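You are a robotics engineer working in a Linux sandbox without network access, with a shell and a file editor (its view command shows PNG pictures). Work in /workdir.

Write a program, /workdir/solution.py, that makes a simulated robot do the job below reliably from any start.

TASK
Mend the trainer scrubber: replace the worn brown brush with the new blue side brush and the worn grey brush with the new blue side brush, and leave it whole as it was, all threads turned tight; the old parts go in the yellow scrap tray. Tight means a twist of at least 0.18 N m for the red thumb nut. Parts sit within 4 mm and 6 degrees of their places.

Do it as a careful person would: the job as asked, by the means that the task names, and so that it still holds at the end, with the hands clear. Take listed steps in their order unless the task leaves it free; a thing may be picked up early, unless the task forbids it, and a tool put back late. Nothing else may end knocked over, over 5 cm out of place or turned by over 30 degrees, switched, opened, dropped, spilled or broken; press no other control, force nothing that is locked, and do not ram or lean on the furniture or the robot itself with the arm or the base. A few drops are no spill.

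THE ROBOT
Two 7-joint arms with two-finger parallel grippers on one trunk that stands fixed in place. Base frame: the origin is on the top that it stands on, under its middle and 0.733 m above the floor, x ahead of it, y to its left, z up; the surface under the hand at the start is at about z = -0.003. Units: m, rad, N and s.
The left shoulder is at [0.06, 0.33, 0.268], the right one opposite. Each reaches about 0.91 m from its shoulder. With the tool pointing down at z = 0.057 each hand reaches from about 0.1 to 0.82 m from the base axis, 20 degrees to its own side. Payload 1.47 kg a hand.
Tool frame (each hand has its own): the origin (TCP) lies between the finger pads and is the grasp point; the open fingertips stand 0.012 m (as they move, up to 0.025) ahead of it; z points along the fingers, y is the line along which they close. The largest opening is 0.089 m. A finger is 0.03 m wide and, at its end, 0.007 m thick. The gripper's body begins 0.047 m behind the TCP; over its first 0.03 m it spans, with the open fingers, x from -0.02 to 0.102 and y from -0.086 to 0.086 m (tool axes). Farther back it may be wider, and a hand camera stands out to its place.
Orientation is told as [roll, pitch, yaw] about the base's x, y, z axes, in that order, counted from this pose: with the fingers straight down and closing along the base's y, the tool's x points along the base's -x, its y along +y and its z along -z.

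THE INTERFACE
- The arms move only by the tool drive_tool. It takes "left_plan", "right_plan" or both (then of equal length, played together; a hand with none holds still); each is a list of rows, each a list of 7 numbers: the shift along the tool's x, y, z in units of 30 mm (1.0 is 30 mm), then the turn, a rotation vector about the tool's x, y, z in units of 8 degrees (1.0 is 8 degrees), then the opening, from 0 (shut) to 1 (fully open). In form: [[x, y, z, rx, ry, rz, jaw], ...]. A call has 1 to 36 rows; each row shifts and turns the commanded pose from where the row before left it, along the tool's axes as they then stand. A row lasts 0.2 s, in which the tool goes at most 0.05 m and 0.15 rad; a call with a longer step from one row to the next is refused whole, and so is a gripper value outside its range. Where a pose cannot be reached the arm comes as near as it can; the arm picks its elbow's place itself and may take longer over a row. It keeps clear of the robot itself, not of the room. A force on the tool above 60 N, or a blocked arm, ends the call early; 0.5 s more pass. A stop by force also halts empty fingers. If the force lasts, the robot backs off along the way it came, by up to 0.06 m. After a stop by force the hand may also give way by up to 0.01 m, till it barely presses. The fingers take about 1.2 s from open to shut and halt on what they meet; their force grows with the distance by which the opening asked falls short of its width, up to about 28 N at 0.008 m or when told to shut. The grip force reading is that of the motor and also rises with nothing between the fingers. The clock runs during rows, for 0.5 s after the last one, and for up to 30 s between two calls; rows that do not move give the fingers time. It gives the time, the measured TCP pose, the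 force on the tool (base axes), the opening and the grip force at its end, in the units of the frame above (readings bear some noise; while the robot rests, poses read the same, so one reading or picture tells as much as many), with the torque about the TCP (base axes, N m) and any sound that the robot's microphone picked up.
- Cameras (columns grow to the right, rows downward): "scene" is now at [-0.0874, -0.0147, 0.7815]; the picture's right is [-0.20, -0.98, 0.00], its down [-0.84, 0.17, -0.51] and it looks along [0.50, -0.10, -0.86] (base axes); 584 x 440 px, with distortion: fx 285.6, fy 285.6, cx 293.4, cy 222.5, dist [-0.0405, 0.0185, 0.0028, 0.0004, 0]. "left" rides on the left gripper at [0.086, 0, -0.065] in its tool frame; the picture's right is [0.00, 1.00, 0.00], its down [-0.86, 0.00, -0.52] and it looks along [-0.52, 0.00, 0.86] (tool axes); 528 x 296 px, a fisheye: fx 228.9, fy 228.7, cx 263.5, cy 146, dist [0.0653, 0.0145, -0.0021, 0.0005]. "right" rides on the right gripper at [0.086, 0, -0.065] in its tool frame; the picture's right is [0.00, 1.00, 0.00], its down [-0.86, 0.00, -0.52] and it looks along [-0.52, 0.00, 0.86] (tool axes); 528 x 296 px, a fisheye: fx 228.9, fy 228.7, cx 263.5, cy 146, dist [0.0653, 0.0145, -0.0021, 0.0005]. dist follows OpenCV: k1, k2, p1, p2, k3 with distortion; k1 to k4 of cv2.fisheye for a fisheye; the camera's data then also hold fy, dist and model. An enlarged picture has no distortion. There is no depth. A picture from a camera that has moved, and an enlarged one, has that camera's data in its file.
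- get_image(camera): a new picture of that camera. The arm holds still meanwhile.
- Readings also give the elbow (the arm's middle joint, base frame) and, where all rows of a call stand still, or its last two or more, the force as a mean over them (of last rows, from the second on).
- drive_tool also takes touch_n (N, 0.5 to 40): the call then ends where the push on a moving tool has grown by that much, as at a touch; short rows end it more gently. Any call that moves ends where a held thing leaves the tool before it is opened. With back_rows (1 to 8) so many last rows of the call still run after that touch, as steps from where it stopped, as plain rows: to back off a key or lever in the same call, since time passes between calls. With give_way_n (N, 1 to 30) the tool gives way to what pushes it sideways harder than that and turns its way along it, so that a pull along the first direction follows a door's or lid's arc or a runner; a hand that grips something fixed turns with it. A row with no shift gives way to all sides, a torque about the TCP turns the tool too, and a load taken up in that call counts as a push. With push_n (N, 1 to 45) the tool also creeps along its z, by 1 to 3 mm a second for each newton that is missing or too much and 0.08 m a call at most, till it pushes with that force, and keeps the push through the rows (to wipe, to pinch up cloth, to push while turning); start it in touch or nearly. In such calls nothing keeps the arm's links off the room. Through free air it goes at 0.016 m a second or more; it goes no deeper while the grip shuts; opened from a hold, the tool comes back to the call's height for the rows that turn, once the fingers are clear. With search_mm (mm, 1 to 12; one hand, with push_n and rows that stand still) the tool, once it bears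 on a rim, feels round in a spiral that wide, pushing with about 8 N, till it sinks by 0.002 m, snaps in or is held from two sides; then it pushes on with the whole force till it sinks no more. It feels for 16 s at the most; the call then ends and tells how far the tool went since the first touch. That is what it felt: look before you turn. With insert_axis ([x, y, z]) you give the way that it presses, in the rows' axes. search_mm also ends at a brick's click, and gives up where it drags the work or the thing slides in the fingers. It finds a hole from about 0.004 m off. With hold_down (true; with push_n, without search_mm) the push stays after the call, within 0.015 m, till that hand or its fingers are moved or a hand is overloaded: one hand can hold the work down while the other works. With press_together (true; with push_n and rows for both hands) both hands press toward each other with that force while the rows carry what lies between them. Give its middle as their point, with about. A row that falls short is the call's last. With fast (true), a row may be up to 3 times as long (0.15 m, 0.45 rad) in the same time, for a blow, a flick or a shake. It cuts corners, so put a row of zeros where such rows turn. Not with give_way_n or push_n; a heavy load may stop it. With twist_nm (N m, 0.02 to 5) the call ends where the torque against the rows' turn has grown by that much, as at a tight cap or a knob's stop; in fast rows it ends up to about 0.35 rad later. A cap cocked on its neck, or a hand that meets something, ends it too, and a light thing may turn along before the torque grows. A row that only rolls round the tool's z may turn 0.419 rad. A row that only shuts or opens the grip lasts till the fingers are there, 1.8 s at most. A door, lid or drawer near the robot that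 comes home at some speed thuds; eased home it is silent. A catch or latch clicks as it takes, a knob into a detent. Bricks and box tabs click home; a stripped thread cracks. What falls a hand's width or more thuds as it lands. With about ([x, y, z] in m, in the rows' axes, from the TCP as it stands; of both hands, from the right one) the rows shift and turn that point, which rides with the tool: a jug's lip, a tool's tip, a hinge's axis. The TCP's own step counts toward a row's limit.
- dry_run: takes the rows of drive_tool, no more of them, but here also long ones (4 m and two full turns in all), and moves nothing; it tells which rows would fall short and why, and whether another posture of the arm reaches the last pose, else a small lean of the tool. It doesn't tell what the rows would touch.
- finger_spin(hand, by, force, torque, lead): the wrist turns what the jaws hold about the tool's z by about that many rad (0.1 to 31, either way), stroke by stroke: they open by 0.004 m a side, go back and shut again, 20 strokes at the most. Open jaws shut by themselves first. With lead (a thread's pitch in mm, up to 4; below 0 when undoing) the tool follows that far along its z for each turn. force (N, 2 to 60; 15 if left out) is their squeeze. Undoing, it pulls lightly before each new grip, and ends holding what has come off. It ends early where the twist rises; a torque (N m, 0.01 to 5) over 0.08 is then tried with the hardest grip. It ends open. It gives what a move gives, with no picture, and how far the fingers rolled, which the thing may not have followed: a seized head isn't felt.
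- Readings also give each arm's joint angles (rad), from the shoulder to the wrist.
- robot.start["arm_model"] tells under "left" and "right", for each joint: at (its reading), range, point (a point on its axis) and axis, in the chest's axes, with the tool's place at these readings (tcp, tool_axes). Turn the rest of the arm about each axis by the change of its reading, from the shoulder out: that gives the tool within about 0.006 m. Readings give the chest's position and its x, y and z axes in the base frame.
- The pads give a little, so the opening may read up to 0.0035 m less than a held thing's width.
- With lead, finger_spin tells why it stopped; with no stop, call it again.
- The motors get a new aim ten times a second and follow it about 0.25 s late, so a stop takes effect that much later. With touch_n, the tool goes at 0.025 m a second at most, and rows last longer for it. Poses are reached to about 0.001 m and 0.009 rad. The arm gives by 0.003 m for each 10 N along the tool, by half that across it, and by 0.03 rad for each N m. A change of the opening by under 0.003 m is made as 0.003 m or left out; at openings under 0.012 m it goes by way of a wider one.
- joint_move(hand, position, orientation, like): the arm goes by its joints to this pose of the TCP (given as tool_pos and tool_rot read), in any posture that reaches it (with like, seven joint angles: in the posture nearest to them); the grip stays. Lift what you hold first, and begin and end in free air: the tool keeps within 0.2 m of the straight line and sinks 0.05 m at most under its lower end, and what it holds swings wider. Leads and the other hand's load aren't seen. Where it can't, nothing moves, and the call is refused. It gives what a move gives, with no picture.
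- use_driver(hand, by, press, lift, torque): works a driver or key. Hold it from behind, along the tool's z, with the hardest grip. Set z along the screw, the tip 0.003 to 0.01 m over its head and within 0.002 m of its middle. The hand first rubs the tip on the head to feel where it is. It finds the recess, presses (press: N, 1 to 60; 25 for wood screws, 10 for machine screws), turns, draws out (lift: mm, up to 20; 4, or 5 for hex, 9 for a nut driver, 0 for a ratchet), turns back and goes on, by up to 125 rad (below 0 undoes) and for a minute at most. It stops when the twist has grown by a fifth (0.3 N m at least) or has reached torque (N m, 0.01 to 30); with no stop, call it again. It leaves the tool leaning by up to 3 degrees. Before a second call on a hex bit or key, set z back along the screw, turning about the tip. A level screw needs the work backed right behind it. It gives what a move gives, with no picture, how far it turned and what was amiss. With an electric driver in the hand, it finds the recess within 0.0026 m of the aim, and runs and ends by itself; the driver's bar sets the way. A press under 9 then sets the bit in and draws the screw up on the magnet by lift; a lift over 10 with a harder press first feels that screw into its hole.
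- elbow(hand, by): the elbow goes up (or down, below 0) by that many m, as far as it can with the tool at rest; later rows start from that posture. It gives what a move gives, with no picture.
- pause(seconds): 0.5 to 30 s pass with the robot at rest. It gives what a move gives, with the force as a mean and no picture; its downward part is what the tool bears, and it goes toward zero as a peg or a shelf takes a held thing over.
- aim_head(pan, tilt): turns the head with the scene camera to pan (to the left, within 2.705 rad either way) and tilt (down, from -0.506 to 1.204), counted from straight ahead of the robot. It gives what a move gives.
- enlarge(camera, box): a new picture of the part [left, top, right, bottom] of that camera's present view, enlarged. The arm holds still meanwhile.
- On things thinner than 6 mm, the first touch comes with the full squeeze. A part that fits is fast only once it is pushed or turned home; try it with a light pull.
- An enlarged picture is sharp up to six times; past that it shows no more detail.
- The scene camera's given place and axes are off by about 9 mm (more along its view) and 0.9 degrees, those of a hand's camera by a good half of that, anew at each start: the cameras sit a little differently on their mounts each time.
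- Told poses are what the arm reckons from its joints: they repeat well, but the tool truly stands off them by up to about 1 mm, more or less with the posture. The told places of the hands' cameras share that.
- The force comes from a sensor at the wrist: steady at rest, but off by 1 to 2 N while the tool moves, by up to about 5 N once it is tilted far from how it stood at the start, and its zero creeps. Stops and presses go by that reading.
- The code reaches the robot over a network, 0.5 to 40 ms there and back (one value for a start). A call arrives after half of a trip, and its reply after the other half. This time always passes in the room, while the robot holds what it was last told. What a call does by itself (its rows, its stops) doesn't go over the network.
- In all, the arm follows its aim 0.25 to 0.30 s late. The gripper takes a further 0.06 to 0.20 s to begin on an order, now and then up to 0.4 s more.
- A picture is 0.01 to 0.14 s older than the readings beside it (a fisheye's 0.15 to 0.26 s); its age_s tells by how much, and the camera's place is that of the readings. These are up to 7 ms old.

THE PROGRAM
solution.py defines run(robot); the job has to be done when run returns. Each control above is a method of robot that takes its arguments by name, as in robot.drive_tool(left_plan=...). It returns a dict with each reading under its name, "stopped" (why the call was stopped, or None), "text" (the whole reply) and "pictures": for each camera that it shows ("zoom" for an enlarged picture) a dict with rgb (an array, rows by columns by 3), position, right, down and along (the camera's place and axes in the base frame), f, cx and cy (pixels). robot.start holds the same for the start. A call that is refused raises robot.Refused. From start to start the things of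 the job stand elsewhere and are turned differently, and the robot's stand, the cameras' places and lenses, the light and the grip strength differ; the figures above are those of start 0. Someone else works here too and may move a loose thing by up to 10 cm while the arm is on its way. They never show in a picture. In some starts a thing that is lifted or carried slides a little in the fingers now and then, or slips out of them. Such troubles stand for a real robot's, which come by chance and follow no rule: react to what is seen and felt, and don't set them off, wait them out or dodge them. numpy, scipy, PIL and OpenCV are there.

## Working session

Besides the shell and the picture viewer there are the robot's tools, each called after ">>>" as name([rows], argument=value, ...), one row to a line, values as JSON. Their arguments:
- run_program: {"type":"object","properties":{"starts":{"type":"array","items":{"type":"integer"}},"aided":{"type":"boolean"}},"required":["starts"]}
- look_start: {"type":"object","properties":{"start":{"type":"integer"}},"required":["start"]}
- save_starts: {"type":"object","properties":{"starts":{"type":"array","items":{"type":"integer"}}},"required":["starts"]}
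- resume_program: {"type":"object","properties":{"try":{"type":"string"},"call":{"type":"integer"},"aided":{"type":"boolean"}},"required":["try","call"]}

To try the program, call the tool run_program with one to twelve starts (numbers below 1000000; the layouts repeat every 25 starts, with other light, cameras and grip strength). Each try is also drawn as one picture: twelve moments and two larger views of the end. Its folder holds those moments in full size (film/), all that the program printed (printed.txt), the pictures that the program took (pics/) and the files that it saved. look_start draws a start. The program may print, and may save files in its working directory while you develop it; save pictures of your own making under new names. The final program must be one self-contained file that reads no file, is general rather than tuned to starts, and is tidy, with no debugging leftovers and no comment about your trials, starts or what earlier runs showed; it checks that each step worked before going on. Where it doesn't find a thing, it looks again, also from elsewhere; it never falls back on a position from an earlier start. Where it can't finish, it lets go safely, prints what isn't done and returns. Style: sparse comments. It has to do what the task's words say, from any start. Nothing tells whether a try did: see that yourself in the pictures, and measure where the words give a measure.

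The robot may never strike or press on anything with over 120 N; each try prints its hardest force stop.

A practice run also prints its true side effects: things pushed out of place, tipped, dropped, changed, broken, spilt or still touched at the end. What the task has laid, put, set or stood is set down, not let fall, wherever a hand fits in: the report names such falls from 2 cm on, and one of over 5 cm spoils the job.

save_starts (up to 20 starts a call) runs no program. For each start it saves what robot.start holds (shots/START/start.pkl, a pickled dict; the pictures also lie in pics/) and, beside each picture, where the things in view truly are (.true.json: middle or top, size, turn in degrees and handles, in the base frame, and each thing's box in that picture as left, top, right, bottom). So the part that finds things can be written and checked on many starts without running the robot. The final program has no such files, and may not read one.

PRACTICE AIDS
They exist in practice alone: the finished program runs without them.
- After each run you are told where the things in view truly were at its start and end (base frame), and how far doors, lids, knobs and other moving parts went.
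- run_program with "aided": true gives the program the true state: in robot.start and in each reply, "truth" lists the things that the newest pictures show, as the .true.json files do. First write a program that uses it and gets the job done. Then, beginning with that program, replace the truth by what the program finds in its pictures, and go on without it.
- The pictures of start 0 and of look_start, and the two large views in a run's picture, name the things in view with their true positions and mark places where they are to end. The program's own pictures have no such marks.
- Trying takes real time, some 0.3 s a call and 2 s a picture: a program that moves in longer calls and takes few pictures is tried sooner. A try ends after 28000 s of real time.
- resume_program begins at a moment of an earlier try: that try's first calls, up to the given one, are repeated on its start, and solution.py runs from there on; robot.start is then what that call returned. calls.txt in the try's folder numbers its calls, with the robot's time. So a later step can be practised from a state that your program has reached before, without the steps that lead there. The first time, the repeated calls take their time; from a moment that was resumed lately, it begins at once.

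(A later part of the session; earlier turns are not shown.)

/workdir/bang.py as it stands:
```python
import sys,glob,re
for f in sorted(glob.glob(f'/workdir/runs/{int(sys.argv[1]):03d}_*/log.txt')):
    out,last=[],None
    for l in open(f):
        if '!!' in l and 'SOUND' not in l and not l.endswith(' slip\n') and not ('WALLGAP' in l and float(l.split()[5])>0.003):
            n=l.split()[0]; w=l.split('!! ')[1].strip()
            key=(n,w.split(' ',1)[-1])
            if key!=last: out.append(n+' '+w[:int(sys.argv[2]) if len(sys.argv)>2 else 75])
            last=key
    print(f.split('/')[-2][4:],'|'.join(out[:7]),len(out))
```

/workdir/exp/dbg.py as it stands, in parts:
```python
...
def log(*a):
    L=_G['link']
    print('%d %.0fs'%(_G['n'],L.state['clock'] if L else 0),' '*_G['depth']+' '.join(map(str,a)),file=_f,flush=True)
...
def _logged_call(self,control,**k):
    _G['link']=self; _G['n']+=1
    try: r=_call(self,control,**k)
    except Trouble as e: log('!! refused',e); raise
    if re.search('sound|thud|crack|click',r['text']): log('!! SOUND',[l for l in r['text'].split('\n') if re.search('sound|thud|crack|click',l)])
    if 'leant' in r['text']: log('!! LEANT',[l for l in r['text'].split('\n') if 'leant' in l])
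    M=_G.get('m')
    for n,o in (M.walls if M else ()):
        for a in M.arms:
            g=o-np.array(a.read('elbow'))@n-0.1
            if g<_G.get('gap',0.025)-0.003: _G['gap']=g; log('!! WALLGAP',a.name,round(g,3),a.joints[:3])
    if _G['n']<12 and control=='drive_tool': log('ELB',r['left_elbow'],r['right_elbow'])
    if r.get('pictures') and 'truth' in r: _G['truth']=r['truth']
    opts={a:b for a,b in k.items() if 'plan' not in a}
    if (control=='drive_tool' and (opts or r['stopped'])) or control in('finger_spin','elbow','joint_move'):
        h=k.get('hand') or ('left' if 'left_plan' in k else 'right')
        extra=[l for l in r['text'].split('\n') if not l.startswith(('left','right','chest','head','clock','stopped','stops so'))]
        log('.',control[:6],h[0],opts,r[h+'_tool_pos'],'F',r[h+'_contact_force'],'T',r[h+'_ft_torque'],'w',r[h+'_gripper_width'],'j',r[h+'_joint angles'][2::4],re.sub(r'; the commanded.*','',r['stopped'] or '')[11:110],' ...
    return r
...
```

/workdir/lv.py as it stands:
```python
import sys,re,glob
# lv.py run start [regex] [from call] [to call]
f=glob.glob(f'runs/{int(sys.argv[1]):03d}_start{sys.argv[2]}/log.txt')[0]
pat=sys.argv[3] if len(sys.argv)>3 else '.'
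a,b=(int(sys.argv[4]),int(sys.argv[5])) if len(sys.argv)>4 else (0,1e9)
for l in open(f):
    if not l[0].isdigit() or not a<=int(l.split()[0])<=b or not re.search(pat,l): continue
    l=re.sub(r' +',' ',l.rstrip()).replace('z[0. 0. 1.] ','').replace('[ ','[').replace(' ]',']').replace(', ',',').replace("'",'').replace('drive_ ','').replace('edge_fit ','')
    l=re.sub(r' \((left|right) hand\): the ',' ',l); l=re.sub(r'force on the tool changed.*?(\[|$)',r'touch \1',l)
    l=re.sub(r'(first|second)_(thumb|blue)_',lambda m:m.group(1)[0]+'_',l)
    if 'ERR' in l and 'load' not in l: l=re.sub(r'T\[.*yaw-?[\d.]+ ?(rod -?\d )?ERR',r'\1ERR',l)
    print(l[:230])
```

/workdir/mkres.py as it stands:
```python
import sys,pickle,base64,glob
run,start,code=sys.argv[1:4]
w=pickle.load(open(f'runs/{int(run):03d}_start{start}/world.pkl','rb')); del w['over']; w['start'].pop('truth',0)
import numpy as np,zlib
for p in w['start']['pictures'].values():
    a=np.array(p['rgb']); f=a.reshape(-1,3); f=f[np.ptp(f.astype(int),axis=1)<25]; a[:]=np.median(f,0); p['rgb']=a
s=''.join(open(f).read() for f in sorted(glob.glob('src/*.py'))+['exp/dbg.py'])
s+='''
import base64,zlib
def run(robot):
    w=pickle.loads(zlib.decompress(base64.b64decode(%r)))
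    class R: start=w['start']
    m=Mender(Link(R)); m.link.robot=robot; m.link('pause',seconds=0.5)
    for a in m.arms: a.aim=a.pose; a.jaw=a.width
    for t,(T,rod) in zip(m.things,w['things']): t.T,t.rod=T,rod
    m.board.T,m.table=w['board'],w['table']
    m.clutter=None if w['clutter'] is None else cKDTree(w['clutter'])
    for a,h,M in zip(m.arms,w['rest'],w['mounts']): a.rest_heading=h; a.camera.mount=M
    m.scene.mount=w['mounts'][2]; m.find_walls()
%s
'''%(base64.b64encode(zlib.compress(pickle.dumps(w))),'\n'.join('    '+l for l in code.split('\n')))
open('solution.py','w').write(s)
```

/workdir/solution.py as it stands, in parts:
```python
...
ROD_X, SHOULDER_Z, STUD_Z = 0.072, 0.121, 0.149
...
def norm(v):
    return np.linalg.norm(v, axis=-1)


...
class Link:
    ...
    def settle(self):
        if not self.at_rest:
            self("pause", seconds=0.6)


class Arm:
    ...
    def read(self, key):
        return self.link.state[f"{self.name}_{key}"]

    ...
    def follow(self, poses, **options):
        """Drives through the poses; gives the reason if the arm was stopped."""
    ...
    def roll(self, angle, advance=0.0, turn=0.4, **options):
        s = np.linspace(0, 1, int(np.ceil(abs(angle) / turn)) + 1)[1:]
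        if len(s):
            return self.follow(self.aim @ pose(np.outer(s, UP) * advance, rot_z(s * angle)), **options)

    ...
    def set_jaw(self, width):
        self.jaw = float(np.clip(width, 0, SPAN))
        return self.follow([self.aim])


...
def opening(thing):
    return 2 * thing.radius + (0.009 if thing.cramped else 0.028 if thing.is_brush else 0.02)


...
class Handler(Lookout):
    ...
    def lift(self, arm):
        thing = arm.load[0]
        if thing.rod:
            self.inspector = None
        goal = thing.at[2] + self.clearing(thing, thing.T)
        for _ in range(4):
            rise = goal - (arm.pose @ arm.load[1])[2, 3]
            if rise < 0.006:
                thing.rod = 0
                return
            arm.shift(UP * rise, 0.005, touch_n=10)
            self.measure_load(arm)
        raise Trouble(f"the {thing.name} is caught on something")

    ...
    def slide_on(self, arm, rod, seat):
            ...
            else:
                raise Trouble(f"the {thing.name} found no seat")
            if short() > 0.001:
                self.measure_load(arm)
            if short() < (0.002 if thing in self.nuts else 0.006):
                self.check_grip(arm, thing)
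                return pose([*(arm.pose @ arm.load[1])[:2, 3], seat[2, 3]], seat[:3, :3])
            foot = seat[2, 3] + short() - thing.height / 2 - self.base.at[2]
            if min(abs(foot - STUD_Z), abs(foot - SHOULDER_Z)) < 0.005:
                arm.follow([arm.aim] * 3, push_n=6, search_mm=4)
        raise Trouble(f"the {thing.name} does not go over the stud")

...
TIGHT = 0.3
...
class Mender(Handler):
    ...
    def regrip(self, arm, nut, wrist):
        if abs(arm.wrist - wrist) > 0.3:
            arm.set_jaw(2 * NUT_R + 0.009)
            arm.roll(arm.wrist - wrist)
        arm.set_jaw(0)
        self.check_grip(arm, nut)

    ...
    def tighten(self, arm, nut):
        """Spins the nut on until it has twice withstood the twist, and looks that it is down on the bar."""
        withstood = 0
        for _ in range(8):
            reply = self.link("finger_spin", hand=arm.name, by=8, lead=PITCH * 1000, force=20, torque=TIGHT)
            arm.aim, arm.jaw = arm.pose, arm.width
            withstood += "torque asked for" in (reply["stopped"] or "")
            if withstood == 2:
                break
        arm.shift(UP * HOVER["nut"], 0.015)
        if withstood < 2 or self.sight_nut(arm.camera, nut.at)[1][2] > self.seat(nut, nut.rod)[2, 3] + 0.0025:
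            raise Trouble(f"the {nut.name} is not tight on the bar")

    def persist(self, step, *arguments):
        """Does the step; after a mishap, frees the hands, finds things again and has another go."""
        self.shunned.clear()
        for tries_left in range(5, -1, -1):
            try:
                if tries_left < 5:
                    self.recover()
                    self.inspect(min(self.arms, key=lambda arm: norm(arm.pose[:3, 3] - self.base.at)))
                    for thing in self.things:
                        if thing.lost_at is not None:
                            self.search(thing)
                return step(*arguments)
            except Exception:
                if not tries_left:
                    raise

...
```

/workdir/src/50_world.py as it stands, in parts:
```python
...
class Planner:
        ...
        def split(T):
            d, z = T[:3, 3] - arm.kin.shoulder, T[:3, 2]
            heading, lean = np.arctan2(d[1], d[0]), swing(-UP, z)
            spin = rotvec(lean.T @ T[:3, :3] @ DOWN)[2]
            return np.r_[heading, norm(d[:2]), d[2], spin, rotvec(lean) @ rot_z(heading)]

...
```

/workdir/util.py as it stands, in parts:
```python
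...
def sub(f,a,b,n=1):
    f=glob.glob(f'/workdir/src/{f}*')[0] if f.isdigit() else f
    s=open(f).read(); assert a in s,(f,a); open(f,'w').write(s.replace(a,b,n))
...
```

>>> run_program(starts=[100,101])

```text
start 100: the program ran to its end; ended at 976 s after 613 calls; force stops 0; side effects: none; picture: runs/032_start100/film.png
truly, at the start (base frame, m): trainer scrubber base middle [0.568, -0.037, 0.083], turned 175.0 degrees; silver tie bar middle [0.568, -0.037, 0.137], turned 175.0 degrees; blue side brush middle [0.799, -0.009, 0.059], turned -159.0 degrees; blue side brush middle [0.732, -0.089, 0.059], turned 157.0 degrees; red thumb nut middle [0.639, -0.044, 0.154], turned -49.0 degrees; red thumb nut middle [0.496, -0.03, 0.154], turned 137.0 degrees; worn brown brush middle [0.639, -0.044, 0.077], turned 175.0 degrees; worn grey brush middle [0.496, -0.03, 0.077], turned 175.0 degrees; scrap tray top [0.188, -0.005, 0.001], turned -157.0 degrees; scrubber leaflet middle [0.539, -0.317, 0.129], turned 170.0 degrees; yellow scrap tray middle [0.188, -0.005, 0.017], turned -157.0 degrees
truly, at the end (base frame, m): trainer scrubber base middle [0.568, -0.037, 0.083], turned 175.0 degrees; silver tie bar middle [0.568, -0.037, 0.137], turned 175.0 degrees; blue side brush middle [0.496, -0.031, 0.077], turned -118.0 degrees; blue side brush middle [0.639, -0.044, 0.077], turned 164.0 degrees; red thumb nut middle [0.64, -0.044, 0.153], turned -126.0 degrees; red thumb nut middle [0.496, -0.03, 0.153], turned 164.0 degrees; worn brown brush middle [0.169, 0.042, 0.051], turned -143.0 degrees; worn grey brush middle [0.207, -0.052, 0.051], turned 142.0 degrees; scrap tray top [0.188, -0.005, 0.001], turned -157.0 degrees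; scrubber leaflet middle [0.539, -0.317, 0.129], turned 170.0 degrees
The scrubber is mended.

start 101: the program ran to its end; ended at 963 s after 598 calls; force stops 0; side effects: none; picture: runs/032_start101/film.png
truly, at the start (base frame, m): trainer scrubber base middle [0.517, -0.011, 0.08], turned 180.0 degrees; silver tie bar middle [0.517, -0.011, 0.134], turned 180.0 degrees; blue side brush middle [0.794, 0.168, 0.021], turned -7.0 degrees; blue side brush middle [0.68, -0.046, 0.056], turned 118.0 degrees; red thumb nut middle [0.589, -0.011, 0.15], turned 5.0 degrees; red thumb nut middle [0.445, -0.011, 0.152], turned 131.0 degrees; worn brown brush middle [0.589, -0.011, 0.074], turned 180.0 degrees; worn grey brush middle [0.445, -0.011, 0.074], turned 180.0 degrees; scrap tray top [0.157, -0.019, -0.003], turned -177.0 degrees; scrubber leaflet middle [0.561, -0.281, 0.126], turned -178.0 degrees
truly, at the end (base frame, m): trainer scrubber base middle [0.511, -0.006, 0.08], turned 180.0 degrees; silver tie bar middle [0.511, -0.006, 0.134], turned 179.0 degrees; blue side brush middle [0.584, -0.007, 0.074], turned 179.0 degrees; blue side brush middle [0.439, -0.006, 0.074], turned 150.0 degrees; red thumb nut middle [0.583, -0.007, 0.15], turned -118.0 degrees; red thumb nut middle [0.439, -0.006, 0.15], turned -139.0 degrees; worn brown brush middle [0.161, -0.069, 0.048], turned 133.0 degrees; worn grey brush middle [0.154, 0.03, 0.048], turned 169.0 degrees; scrap tray top [0.157, -0.02, -0.003], turned -177.0 degrees; scrubber leaflet middle [0.561, -0.281, 0.126], turned -178.0 degrees
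The scrubber is mended.
```

```bash
cd /workdir; ls runs/032_start101 | head; sed -n '300,303p' runs/032_start101/calls.txt | cut -c1-250; grep -c . runs/032_start101/calls.txt; grep -n "search_mm\|push_n\|left the tool" runs/032_start10[01]/calls.txt | cut -c1-250 | head
```

```text
calls.txt
film
film.png
pics
printed.txt
solution.py
300 443.2 s pause
301 443.2 s enlarge
302 446.3 s drive_tool
303 447.1 s drive_tool
598
```

```bash
cd /workdir; python - <<'E'
s=open('exp/dbg.py').read()
s=s.replace("    opts={a:b for","""    for t in r.get('truth') or ():
        if t['name']=='trainer scrubber base':
            c=np.array(t['centre']); d=c-_G.setdefault('bc',c)
            if norm(d)>0.002: _G['bc']=c; log('!! BASE',(d*1e3).round(1))
    opts={a:b for""")
open('exp/dbg.py','w').write(s)
E
cp solution.py final_a.py; cat src/*.py exp/dbg.py > solution.py; python -c "import solution"; rm -f log.txt
```

```text
(no output)
```

>>> run_program(starts=[101], aided=true)

```text
start 101: the program ran to its end; ended at 1105 s after 710 calls; force stops 0; side effects: none; picture: runs/033_start101/film.png
truly, at the start (base frame, m): trainer scrubber base middle [0.517, -0.011, 0.08], turned 180.0 degrees; silver tie bar middle [0.517, -0.011, 0.134], turned 180.0 degrees; blue side brush middle [0.794, 0.168, 0.021], turned -7.0 degrees; blue side brush middle [0.68, -0.046, 0.056], turned 118.0 degrees; red thumb nut middle [0.589, -0.011, 0.15], turned 5.0 degrees; red thumb nut middle [0.445, -0.011, 0.152], turned 131.0 degrees; worn brown brush middle [0.589, -0.011, 0.074], turned 180.0 degrees; worn grey brush middle [0.445, -0.011, 0.074], turned 180.0 degrees; scrap tray top [0.157, -0.019, -0.003], turned -177.0 degrees; scrubber leaflet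 middle [0.561, -0.281, 0.126], turned -178.0 degrees
truly, at the end (base frame, m): trainer scrubber base middle [0.515, -0.025, 0.08], turned 177.0 degrees; silver tie bar middle [0.515, -0.025, 0.134], turned 176.0 degrees; blue side brush middle [0.588, -0.03, 0.074], turned -31.0 degrees; blue side brush middle [0.444, -0.02, 0.074], turned 146.0 degrees; red thumb nut middle [0.587, -0.03, 0.15], turned -126.0 degrees; red thumb nut middle [0.443, -0.021, 0.15], turned -116.0 degrees; worn brown brush middle [0.16, -0.069, 0.048], turned 134.0 degrees; worn grey brush middle [0.154, 0.031, 0.048], turned -161.0 degrees; scrap tray top [0.157, -0.019, -0.003], turned -177.0 degrees; scrubber leaflet middle [0.561, -0.281, 0.126], turned -178.0 degrees
The scrubber is mended.
```

```bash
cd /workdir; python bang.py 33 200
```

```text
start101 232 lift a part slipped out of the left hand|281 lift a part slipped out of the left hand|359 travel a part slipped out of the left hand|648 BASE [-3. -4.  0.]|655 screw_on the second thumb nut did not stay on its stud|706 BASE [  1. -10.   0.] 6
```

```bash
cd /workdir; python lv.py 33 101 . 628 708 | grep -v "travel\|> measure\|stud_e" | cut -c1-215 | head -64
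```

```text
628 935s < nut_edges = (T[0.3382 -0.0938 0.0138] z[-0. 0. 1.] yaw135.0,0.6277)
628 935s < measure = True rod 0 ERR nut [0.2 -0.8 -0.2] yaw -155.0 tilt 0/0.0
632 939s . r {touch_n: 4} [0.3388,-0.094,0.0321] F [1.0,-1.4,0.1] T [0.25,0.15,-0.01] w 0.0524 j [0.035,-0.595]
633 941s > lift right
634 942s . r {touch_n: 10} [0.338,-0.0942,0.057] F [0.5,-1.6,0.1] T [0.27,0.08,-0.01] w 0.0315 j [0.038,-0.6]
636 944s < nut_edges = (T[0.3379 -0.0945 0.0389] z[0. 0.005 1.] yaw-105.2,0.5615)
636 944s < nut_edges = (T[0.3375 -0.0957 0.038] z[-0.002 -0.004 1.] yaw-105.2,0.5507)
636 944s < measure_load = True T[0. -0. 0.0179] z[0.005 0. -1.] yaw180.0ERR nut [-0.1 -0.5 -0.1] yaw -36.2 tilt 0/0.3
636 944s < fetch = right
636 944s > slide_on right 1 T[0.446 -0.012 0.1574] yaw179.7
640 947s < nut_edges = (T[0.406 -0.0518 0.1873] z[-0.003 -0.001 1.] yaw-134.9,0.5642)
640 947s < nut_edges = (T[0.4055 -0.0523 0.1868] z[-0.001 0.002 1.] yaw-134.9,0.5765)
640 947s < measure_load = True T[-0.0006 -0.0001 0.018] z[0.007 0. -1.] yaw180.0ERR nut [-0. -0.8 0.3] yaw -41.9 tilt 1/0.2
644 953s . r {touch_n: 4} [0.4462,-0.011,0.184] F [0.9,-1.5,0.1] T [0.26,0.13,0.0] w 0.0312 j [0.084,-0.084]
645 954s . r {touch_n: 4} [0.4459,-0.0111,0.1789] F [0.5,-1.8,0.0] T [0.24,0.1,0.0] w 0.0312 j [0.084,-0.082] row 5 touch 
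647 955s < nut_edges = (T[0.4453 -0.0121 0.1607] z[0.002 0.003 1.] yaw-135.0,0.5758)
647 955s < nut_edges = (T[0.4453 -0.0123 0.1605] z[0.002 0.004 1.] yaw-135.0,0.5791)
647 955s < measure_load = True T[-0.0012 0.0002 0.0185] z[0.01 0.002 -1.] yaw180.0ERR nut [-0.7 -2.1 -0.3] yaw -42.0 tilt 1/0.2
648 973s !! BASE [-3. -4. 0.]
648 973s . r {push_n: 6,search_mm: 4} [0.4426,-0.0178,0.1752] F [2.0,-3.7,5.1] T [0.4,0.29,0.01] w 0.0312 j [0.093,-0.105] [the right tool went since the first touch: [-0.0032,-0.0064,0.0]]
649 974s . r {touch_n: 4} [0.4426,-0.0178,0.1752] F [3.5,-1.0,0.2] T [0.24,0.17,0.0] w 0.0312 j [0.094,-0.105] row 3 touch 
649 974s < slide_on = T[0.4419 -0.0186 0.1574] yaw179.7
650 976s > let_go right T[0.4419 -0.0186 0.1574] yaw179.7
655 981s < nut_edges = (T[0.4421 -0.0176 0.1565] yaw179.7,0.6414)
655 981s < measure = True rod 0 ERR nut [0.1 -0.6 -0.5] yaw -2.3 tilt 0/0.0
655 981s !! screw_on the second thumb nut did not stay on its stud
655 981s > recover
657 985s > back_out right
657 985s < back_out = True
657 985s > inspect right
660 988s < scrubber_edges = (T[0.5142 -0.0163 0.0054] yaw-178.7,0.4377)
661 988s < nut_edges = (T[0.5865 -0.0141 0.1489] yaw0.0,0.6284)
661 988s < nut_edges = (T[0.5865 -0.0141 0.149] yaw0.0,0.6295)
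662 988s < inspect = View ERR base [0.2 -1.3 -0.1] yaw -0.7 tilt 0/0.0
662 988s > screw_on s_nut 1
662 988s > reach_round s_nut 2.15
665 992s < nut_edges = (T[0.4422 -0.0179 0.1563] yaw0.0,0.6398)
665 992s < nut_edges = (T[0.4423 -0.0179 0.1564] yaw0.0,0.645)
668 996s < nut_edges = (T[0.4425 -0.0181 0.1571] yaw0.0,0.5938)
668 996s < nut_edges = (T[0.4425 -0.0181 0.1571] yaw0.0,0.5964)
672 1000s . r {touch_n: 4} [0.442,-0.0175,0.1757] F [1.0,-1.4,0.2] T [0.23,0.14,-0.02] w 0.0521 j [0.227,-2.126]
674 1002s < reach_round = (right,0.006809)
676 1006s . r {twist_nm: 0.12} [0.4424,-0.0184,0.1752] F [2.0,-4.0,0.5] T [0.18,-0.15,0.01] w 0.0315 j [0.002,2.157]
680 1013s . r {twist_nm: 0.12} [0.4424,-0.0186,0.1735] F [2.2,-3.5,0.3] T [0.24,0.08,0.0] w 0.0312 j [-0.021,2.154]
684 1022s . r {twist_nm: 0.12} [0.4423,-0.0183,0.1728] F [4.6,-3.0,0.1] T [0.21,0.12,0.01] w 0.0315 j [-0.04,2.154]
688 1030s . r {twist_nm: 0.12} [0.4426,-0.0185,0.1718] F [2.3,-3.4,2.7] T [0.22,0.18,0.0] w 0.0319 j [-0.051,2.15]
692 1038s . r {twist_nm: 0.12} [0.4426,-0.0189,0.1704] F [3.0,-3.2,0.1] T [0.24,0.15,0.01] w 0.0315 j [-0.061,2.149]
696 1046s . r {twist_nm: 0.12} [0.4425,-0.0186,0.1697] F [3.5,-2.5,0.0] T [0.19,0.15,0.01] w 0.0308 j [-0.096,2.145]
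700 1054s . r {twist_nm: 0.12} [0.4423,-0.0185,0.1686] F [2.3,-4.4,2.7] T [0.22,-0.09,0.02] w 0.0315 j [-0.009,2.157]
704 1062s . r {twist_nm: 0.12} [0.4427,-0.0182,0.168] F [4.1,-3.2,2.8] T [0.16,0.18,0.01] w 0.0319 j [0.086,1.562]
704 1062s > tighten right s_nut
705 1087s . finger r {hand: right,by: 8,lead: 1.25,force: 20,torque: 0.3} [0.4424,-0.0176,0.1668] F [1.1,-1.3,-0.1] T [0.22,0.15,-0.02] w 0.0479 j [0.225,0.176] t the wrist rose to the torque asked for rolled 2.531
706 1099s !! BASE [1. -10. 0.]
706 1099s . finger r {hand: right,by: 8,lead: 1.25,force: 20,torque: 0.3} [0.4434,-0.0203,0.1671] F [1.1,-1.4,0.0] T [0.24,0.14,-0.02] w 0.0471 j [0.215,0.34] t the wrist rose to the torque asked for rolled 0.0
```

```bash
cd /workdir; python mkres.py 33 101 "
a=m.arms[1]
a.set_jaw(0)
def st(tag):
    r=m.link('get_image',camera='scene'); b=[t for t in r['truth'] if 'base' in t['name']][0]; n=min([t for t in r['truth'] if 'nut' in t['name']],key=lambda t:norm(t['centre']-a.pose[:3,3]))
    print(tag,'T',a.read('ft_torque')[2],'F',a.read('contact_force'),'yaw',round(np.degrees(a.read('tool_rot')[2]),1),'base',b['centre'][:2],b['yaw'],'nut',n['yaw'])
st('grip')
for k in range(9):
    a.roll(0.02,turn=0.01); st(k)
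a.set_jaw(0.045); a.set_jaw(0)
for turn in 0.01,0.02:
    print(a.roll(0.2,turn=turn,twist_nm=0.25)); st(turn); a.set_jaw(0.045); a.set_jaw(0)
a.set_jaw(0.05)"
```

```text
(no output)
```

>>> resume_program(try="033_start101", call=705, aided=true)

```text
start 101: the program ran to its end; ended at 1108 s after 32 calls; force stops 0; side effects: none; picture: runs/034_start101/film.png
truly, at the start (base frame, m): trainer scrubber base middle [0.517, -0.011, 0.08], turned 180.0 degrees; silver tie bar middle [0.517, -0.011, 0.134], turned 180.0 degrees; blue side brush middle [0.794, 0.168, 0.021], turned -7.0 degrees; blue side brush middle [0.68, -0.046, 0.056], turned 118.0 degrees; red thumb nut middle [0.589, -0.011, 0.15], turned 5.0 degrees; red thumb nut middle [0.445, -0.011, 0.152], turned 131.0 degrees; worn brown brush middle [0.589, -0.011, 0.074], turned 180.0 degrees; worn grey brush middle [0.445, -0.011, 0.074], turned 180.0 degrees; scrap tray top [0.157, -0.019, -0.003], turned -177.0 degrees; scrubber leaflet middle [0.561, -0.281, 0.126], turned -178.0 degrees
truly, at the end (base frame, m): trainer scrubber base middle [0.514, -0.015, 0.08], turned -178.0 degrees; silver tie bar middle [0.513, -0.015, 0.134], turned -179.0 degrees; blue side brush middle [0.586, -0.013, 0.074], turned -26.0 degrees; blue side brush middle [0.442, -0.016, 0.074], turned 151.0 degrees; red thumb nut middle [0.586, -0.013, 0.15], turned -121.0 degrees; red thumb nut middle [0.442, -0.017, 0.15], turned -113.0 degrees; worn brown brush middle [0.16, -0.069, 0.048], turned 134.0 degrees; worn grey brush middle [0.154, 0.031, 0.048], turned -161.0 degrees; scrap tray top [0.157, -0.019, -0.003], turned -177.0 degrees; scrubber work board middle [0.526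, -0.022, -0.001], turned 180.0 degrees; scrubber leaflet middle [0.561, -0.281, 0.126], turned -178.0 degrees; yellow scrap tray middle [0.157, -0.019, 0.013], turned -177.0 degrees
grip T -0.27 F [1.6, -1.7, 0.1] yaw -149.0 base [0.514, -0.015] -178.0 nut -106.0
0 T 0.29 F [0.6, -2.1, 0.0] yaw -149.3 base [0.514, -0.015] -178.0 nut -106.0
1 T 0.3 F [1.1, -2.0, 0.1] yaw -150.1 base [0.514, -0.015] -178.0 nut -107.0
2 T 0.66 F [0.9, -2.1, 0.9] yaw -151.0 base [0.514, -0.015] -178.0 nut -107.0
3 T 0.7 F [1.8, -1.8, 0.2] yaw -152.4 base [0.514, -0.015] -178.0 nut -109.0
4 T 0.58 F [1.6, -1.9, 0.2] yaw -153.5 base [0.514, -0.015] -178.0 nut -110.0
5 T 0.76 F [2.0, -2.3, 0.3] yaw -154.5 base [0.514, -0.015] -178.0 nut -110.0
6 T 0.61 F [1.5, -1.7, 0.1] yaw -155.5 base [0.514, -0.015] -178.0 nut -111.0
7 T 0.54 F [1.6, -2.1, 0.0] yaw -156.4 base [0.514, -0.015] -178.0 nut -112.0
8 T 0.87 F [1.4, -2.3, 0.5] yaw -157.5 base [0.514, -0.015] -178.0 nut -113.0
stopped in row 3 (right hand): the torque grew by the amount asked; the commanded pose is now the measured one
0.01 T 0.28 F [0.9, -1.3, 0.5] yaw -159.1 base [0.514, -0.015] -178.0 nut -113.0
stopped in row 2 (right hand): the torque grew by the amount asked; the commanded pose is now the measured one
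0.02 T -0.18 F [1.5, -0.9, 0.1] yaw -159.1 base [0.514, -0.015] -178.0 nut -113.0
```

```bash
cd /workdir; python - <<'E'
import cv2
im=cv2.imread('runs/026_start11/film.png'); print(im.shape)
h=im.shape[0]; cv2.imwrite('pics/m.png',im[int(h*0.56):])
E
```

```text
(1000, 1280, 3)
```

View /workdir/pics/m.png

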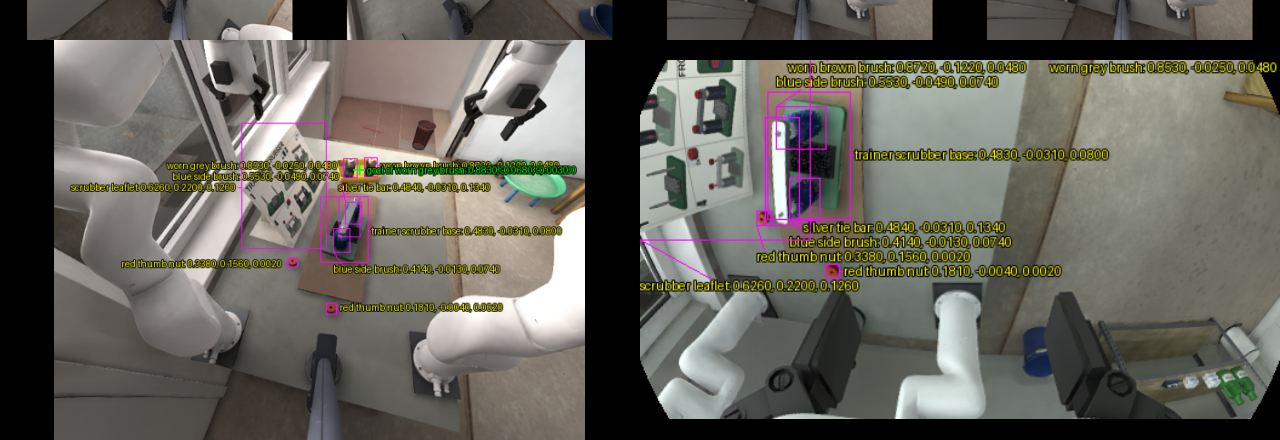

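```bash
cd /workdir; cat > /tmp/e.py <<'E'
from util import *
sub('70','''        for _ in range(4):
            for gap, step, force in legs:''','''        for attempt in range(5):
            for gap, step, force in legs:''')
sub('70','''            if min(abs(foot - STUD_Z), abs(foot - SHOULDER_Z)) < 0.005:
                arm.follow([arm.aim] * 3, push_n=6, search_mm=4)
''','''            on_rim = any(-0.002 < foot - rim < 0.005 for rim in (STUD_Z, SHOULDER_Z))
            arm.follow([arm.aim] * 5, push_n=6, **({"search_mm": 4} if attempt and on_rim else {}))
''')
sub('80','''            withstood += "torque asked for" in (reply["stopped"] or "")
            if withstood == 2:
''','''            if "torque asked for" in (reply["stopped"] or ""):
                withstood += 1 + (not withstood and self.bears_twist(arm, nut))
            if withstood == 2:
''')
sub('80','''    def persist(self''','''    def bears_twist(self, arm, nut):
        """Tries the nut with slow, short turns."""
        self.link.settle()
        slack, twists = arm.read("ft_torque")[2], [0]
        self.regrip(arm, nut, arm.wrist)
        while len(twists) < 9 and min(twists[-2:]) < TIGHT:
            arm.roll(0.016, turn=0.008)
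            twists.append(arm.read("ft_torque")[2] - slack)
        arm.set_jaw(opening(nut))
        return min(twists[-2:]) >= TIGHT

    def persist(self''')
E
PYTHONPATH=. python /tmp/e.py; cat >> exp/dbg.py <<'E'
_roll=Arm.roll
def _r(self,a,*x,**k):
    r=_roll(self,a,*x,**k)
    if a==0.016: log('twist',self.read('ft_torque')[2])
    return r
Arm.roll=_r
E
cat src/*.py exp/dbg.py > solution.py; python -c "import solution"; rm -f log.txt
```

```text
(no output)
```

>>> run_program(starts=[101,109,114,105], aided=true)

```text
start 101: the program ran to its end; ended at 1162 s after 750 calls; force stops 0; side effects: none; picture: runs/035_start101/film.png
truly, at the start (base frame, m): trainer scrubber base middle [0.517, -0.011, 0.08], turned 180.0 degrees; silver tie bar middle [0.517, -0.011, 0.134], turned 180.0 degrees; blue side brush middle [0.794, 0.168, 0.021], turned -7.0 degrees; blue side brush middle [0.68, -0.046, 0.056], turned 118.0 degrees; red thumb nut middle [0.589, -0.011, 0.15], turned 5.0 degrees; red thumb nut middle [0.445, -0.011, 0.152], turned 131.0 degrees; worn brown brush middle [0.589, -0.011, 0.074], turned 180.0 degrees; worn grey brush middle [0.445, -0.011, 0.074], turned 180.0 degrees; scrap tray top [0.157, -0.019, -0.003], turned -177.0 degrees; scrubber leaflet middle [0.561, -0.281, 0.126], turned -178.0 degrees
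truly, at the end (base frame, m): trainer scrubber base middle [0.517, -0.011, 0.08], turned -180.0 degrees; silver tie bar middle [0.518, -0.011, 0.134], turned -180.0 degrees; blue side brush middle [0.589, -0.011, 0.074], turned -174.0 degrees; blue side brush middle [0.446, -0.011, 0.074], turned 2.0 degrees; red thumb nut middle [0.589, -0.011, 0.15], turned -112.0 degrees; red thumb nut middle [0.445, -0.011, 0.15], turned -86.0 degrees; worn brown brush middle [0.162, -0.069, 0.048], turned 139.0 degrees; worn grey brush middle [0.155, 0.03, 0.048], turned 169.0 degrees; scrap tray top [0.157, -0.02, -0.003], turned -177.0 degrees; scrubber leaflet middle [0.561, -0.281, 0.126], turned -178.0 degrees
The scrubber is mended.

start 109: the program ran to its end; ended at 933 s after 598 calls; force stops 0; side effects: none; picture: runs/035_start109/film.png
truly, at the start (base frame, m): trainer scrubber base middle [0.495, -0.01, 0.078], turned 179.0 degrees; silver tie bar middle [0.495, -0.01, 0.132], turned 179.0 degrees; blue side brush middle [0.743, 0.083, 0.054], turned 69.0 degrees; blue side brush middle [0.676, -0.029, 0.054], turned 156.0 degrees; red thumb nut middle [0.567, -0.012, 0.148], turned 179.0 degrees; red thumb nut middle [0.423, -0.009, 0.15], turned -49.0 degrees; worn brown brush middle [0.567, -0.012, 0.072], turned 179.0 degrees; worn grey brush middle [0.423, -0.009, 0.072], turned 179.0 degrees; scrap tray top [0.154, -0.027, -0.004], turned 178.0 degrees; scrubber work board middle [0.505, -0.02, -0.002], turned 179.0 degrees
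truly, at the end (base frame, m): trainer scrubber base middle [0.495, -0.011, 0.078], turned 179.0 degrees; silver tie bar middle [0.496, -0.011, 0.132], turned 179.0 degrees; blue side brush middle [0.424, -0.009, 0.072], turned 46.0 degrees; blue side brush middle [0.567, -0.012, 0.072], turned 164.0 degrees; red thumb nut middle [0.567, -0.012, 0.148], turned 94.0 degrees; red thumb nut middle [0.423, -0.009, 0.148], turned -2.0 degrees; worn brown brush middle [0.15, -0.077, 0.046], turned 135.0 degrees; worn grey brush middle [0.156, 0.022, 0.046], turned 164.0 degrees; scrap tray top [0.154, -0.028, -0.004], turned 178.0 degrees; scrubber leaflet middle [0.707, -0.348, 0.125], turned -174.0 degrees
The scrubber is mended.

start 114: the program ran to its end; ended at 35 s after 26 calls; force stops 0; side effects: none; picture: runs/035_start114/film.png
truly, at the start (base frame, m): trainer scrubber base middle [0.549, -0.032, 0.078], turned 176.0 degrees; silver tie bar middle [0.549, -0.032, 0.132], turned 176.0 degrees; blue side brush middle [0.833, 0.156, 0.02], turned 166.0 degrees; blue side brush middle [0.695, 0.046, 0.054], turned -180.0 degrees; red thumb nut middle [0.477, -0.026, 0.149], turned -57.0 degrees; worn brown brush middle [0.621, -0.037, 0.072], turned 176.0 degrees; worn grey brush middle [0.477, -0.026, 0.072], turned -72.0 degrees; scrap tray top [0.188, -0.006, -0.004], turned 169.0 degrees; scrubber leaflet middle [0.686, -0.142, 0.13], turned -92.0 degrees
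truly, at the end (base frame, m): trainer scrubber base middle [0.549, -0.032, 0.078], turned 176.0 degrees; silver tie bar middle [0.549, -0.032, 0.132], turned 176.0 degrees; blue side brush middle [0.833, 0.156, 0.02], turned 166.0 degrees; blue side brush middle [0.695, 0.046, 0.054], turned -180.0 degrees; red thumb nut middle [0.477, -0.026, 0.149], turned -57.0 degrees; worn grey brush middle [0.477, -0.026, 0.072], turned -72.0 degrees; scrap tray top [0.188, -0.006, -0.004], turned 169.0 degrees; scrubber leaflet middle [0.686, -0.142, 0.13], turned -92.0 degrees
Stopped: the scrubber was not found. Not done: undo the first thumb nut; undo the second thumb nut; take off the tie bar; put the worn brown brush in the tray; fit the first blue brush; put the worn grey brush in the tray; fit the second blue brush; put the tie bar back; screw the first thumb nut on tight; screw the second thumb nut on tight.

start 105: the simulator could not run this start; take another
```

```bash
cd /workdir; python bang.py 35 200; for s in 101 109 114 105; do grep -h " twist \|bears_twist.*=\|push_n" runs/035_start$s/log.txt | awk '{printf "%s ", ($3=="twist")?$4:($3=="<")?$NF:"PUSH"$1}'; echo; done
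```

```text
start101 384 travel a part slipped out of the right hand|499 travel a part slipped out of the left hand|522 travel a part slipped out of the left hand|570 pick_up the first thumb nut is not in the fingers as it should be 4
start109  0
start114 26 survey the scrubber was not found 1
PUSH608 0.62 0.65 True PUSH692 0.24 0.6 0.64 True 
0.44 0.46 True PUSH539 0.54 0.62 True 

grep: runs/035_start105/log.txt: No such file or directory
```

```bash
cd /workdir; python - <<'E'
import cv2,glob,numpy as np
fs=sorted(glob.glob('runs/035_start114/pics/*.png')); print([f.split('/')[-1] for f in fs]); print(sorted(glob.glob('runs/035_start114/film/*'))[:3])
im=cv2.imread('runs/035_start114/film.png'); h=im.shape[0]; cv2.imwrite('pics/m.png',np.vstack([im[:200],im[600:]]))
E
grep -h -A12 leaflet shots/14/pics/000_scene.true.json | tr -d ' \n' | cut -c1-600
```

```text
['000_left.png', '000_right.png', '000_scene.png', '004_left.png', '005_right.png', '009_left.png', '010_right.png', '013_left.png', '014_right.png', '024_scene.png', '027_scene.png', '030_scene.png']
['runs/035_start114/film/00_0s.png', 'runs/035_start114/film/01_5s.png', 'runs/035_start114/film/02_5s.png']
{"time_s":0.0,"things":[{"name":"trainerscrubberbase","centre":[0.549,-0.031,0.078],"size":[0.22,0.13,0.149],"yaw":176.0,"tilt":0,"foot_top_z":[0.004,0.153],"box":[288,165,328,215]},{"name":"silvertiebar","centre":[0.549,-0.031,0.132],"size":[0.184,0.026,0.015],"yaw":176.0,"tilt":0,"foot_top_z":[0.125,0.14],"box":[304,162,314,188]},{"name":"bluesidebrush","centre":[0.751,0.151,0.02],"size":[0.056,0.056,0.101],"yaw":-171.0,"tilt":90,"foot_top_z":[-0.019,0.058],"box":[253,141,270,155]},{"name":"bluesidebrush","centre":[0.695,0.047,0.054],"size":[0.056,0.056,0.101],"yaw":-180.0,"tilt":0,"foot_top
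```

View /workdir/pics/m.png

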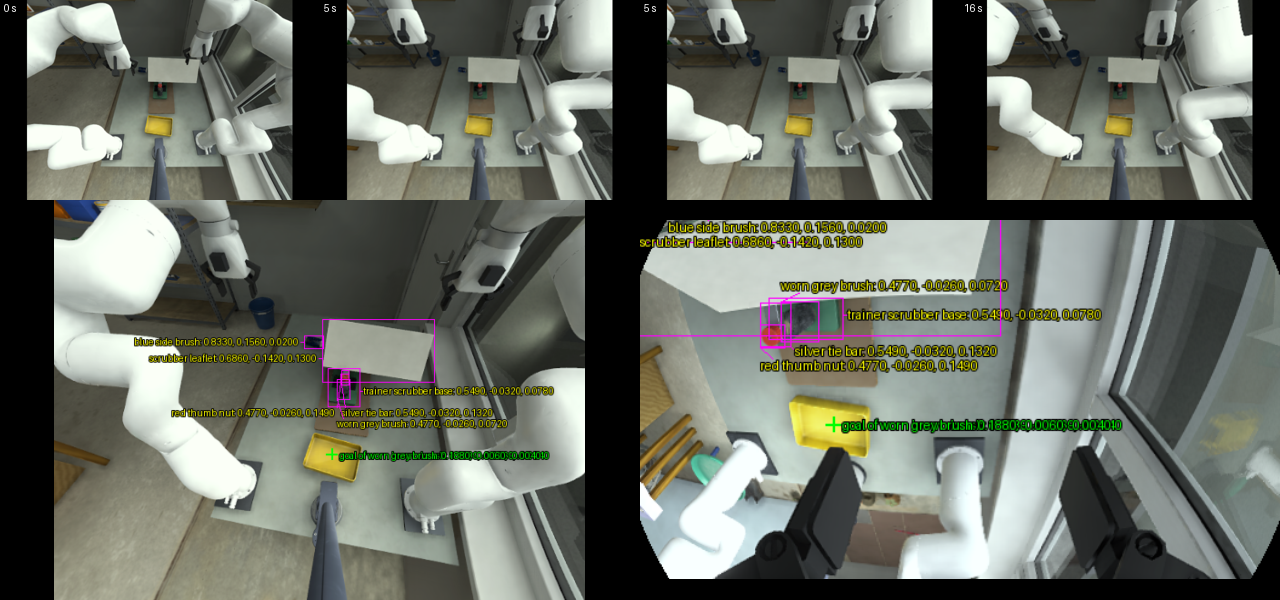

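```bash
cd /workdir; cat src/*.py > solution.py; python lint.py; python -c "import solution"; cp solution.py final_b.py; md5sum solution.py
```

```text
unused local bar_edges {'eye'}
unused def run
undefined set()
e1ca3359b0aa19dd6b095df2e1b394c2  solution.py
```

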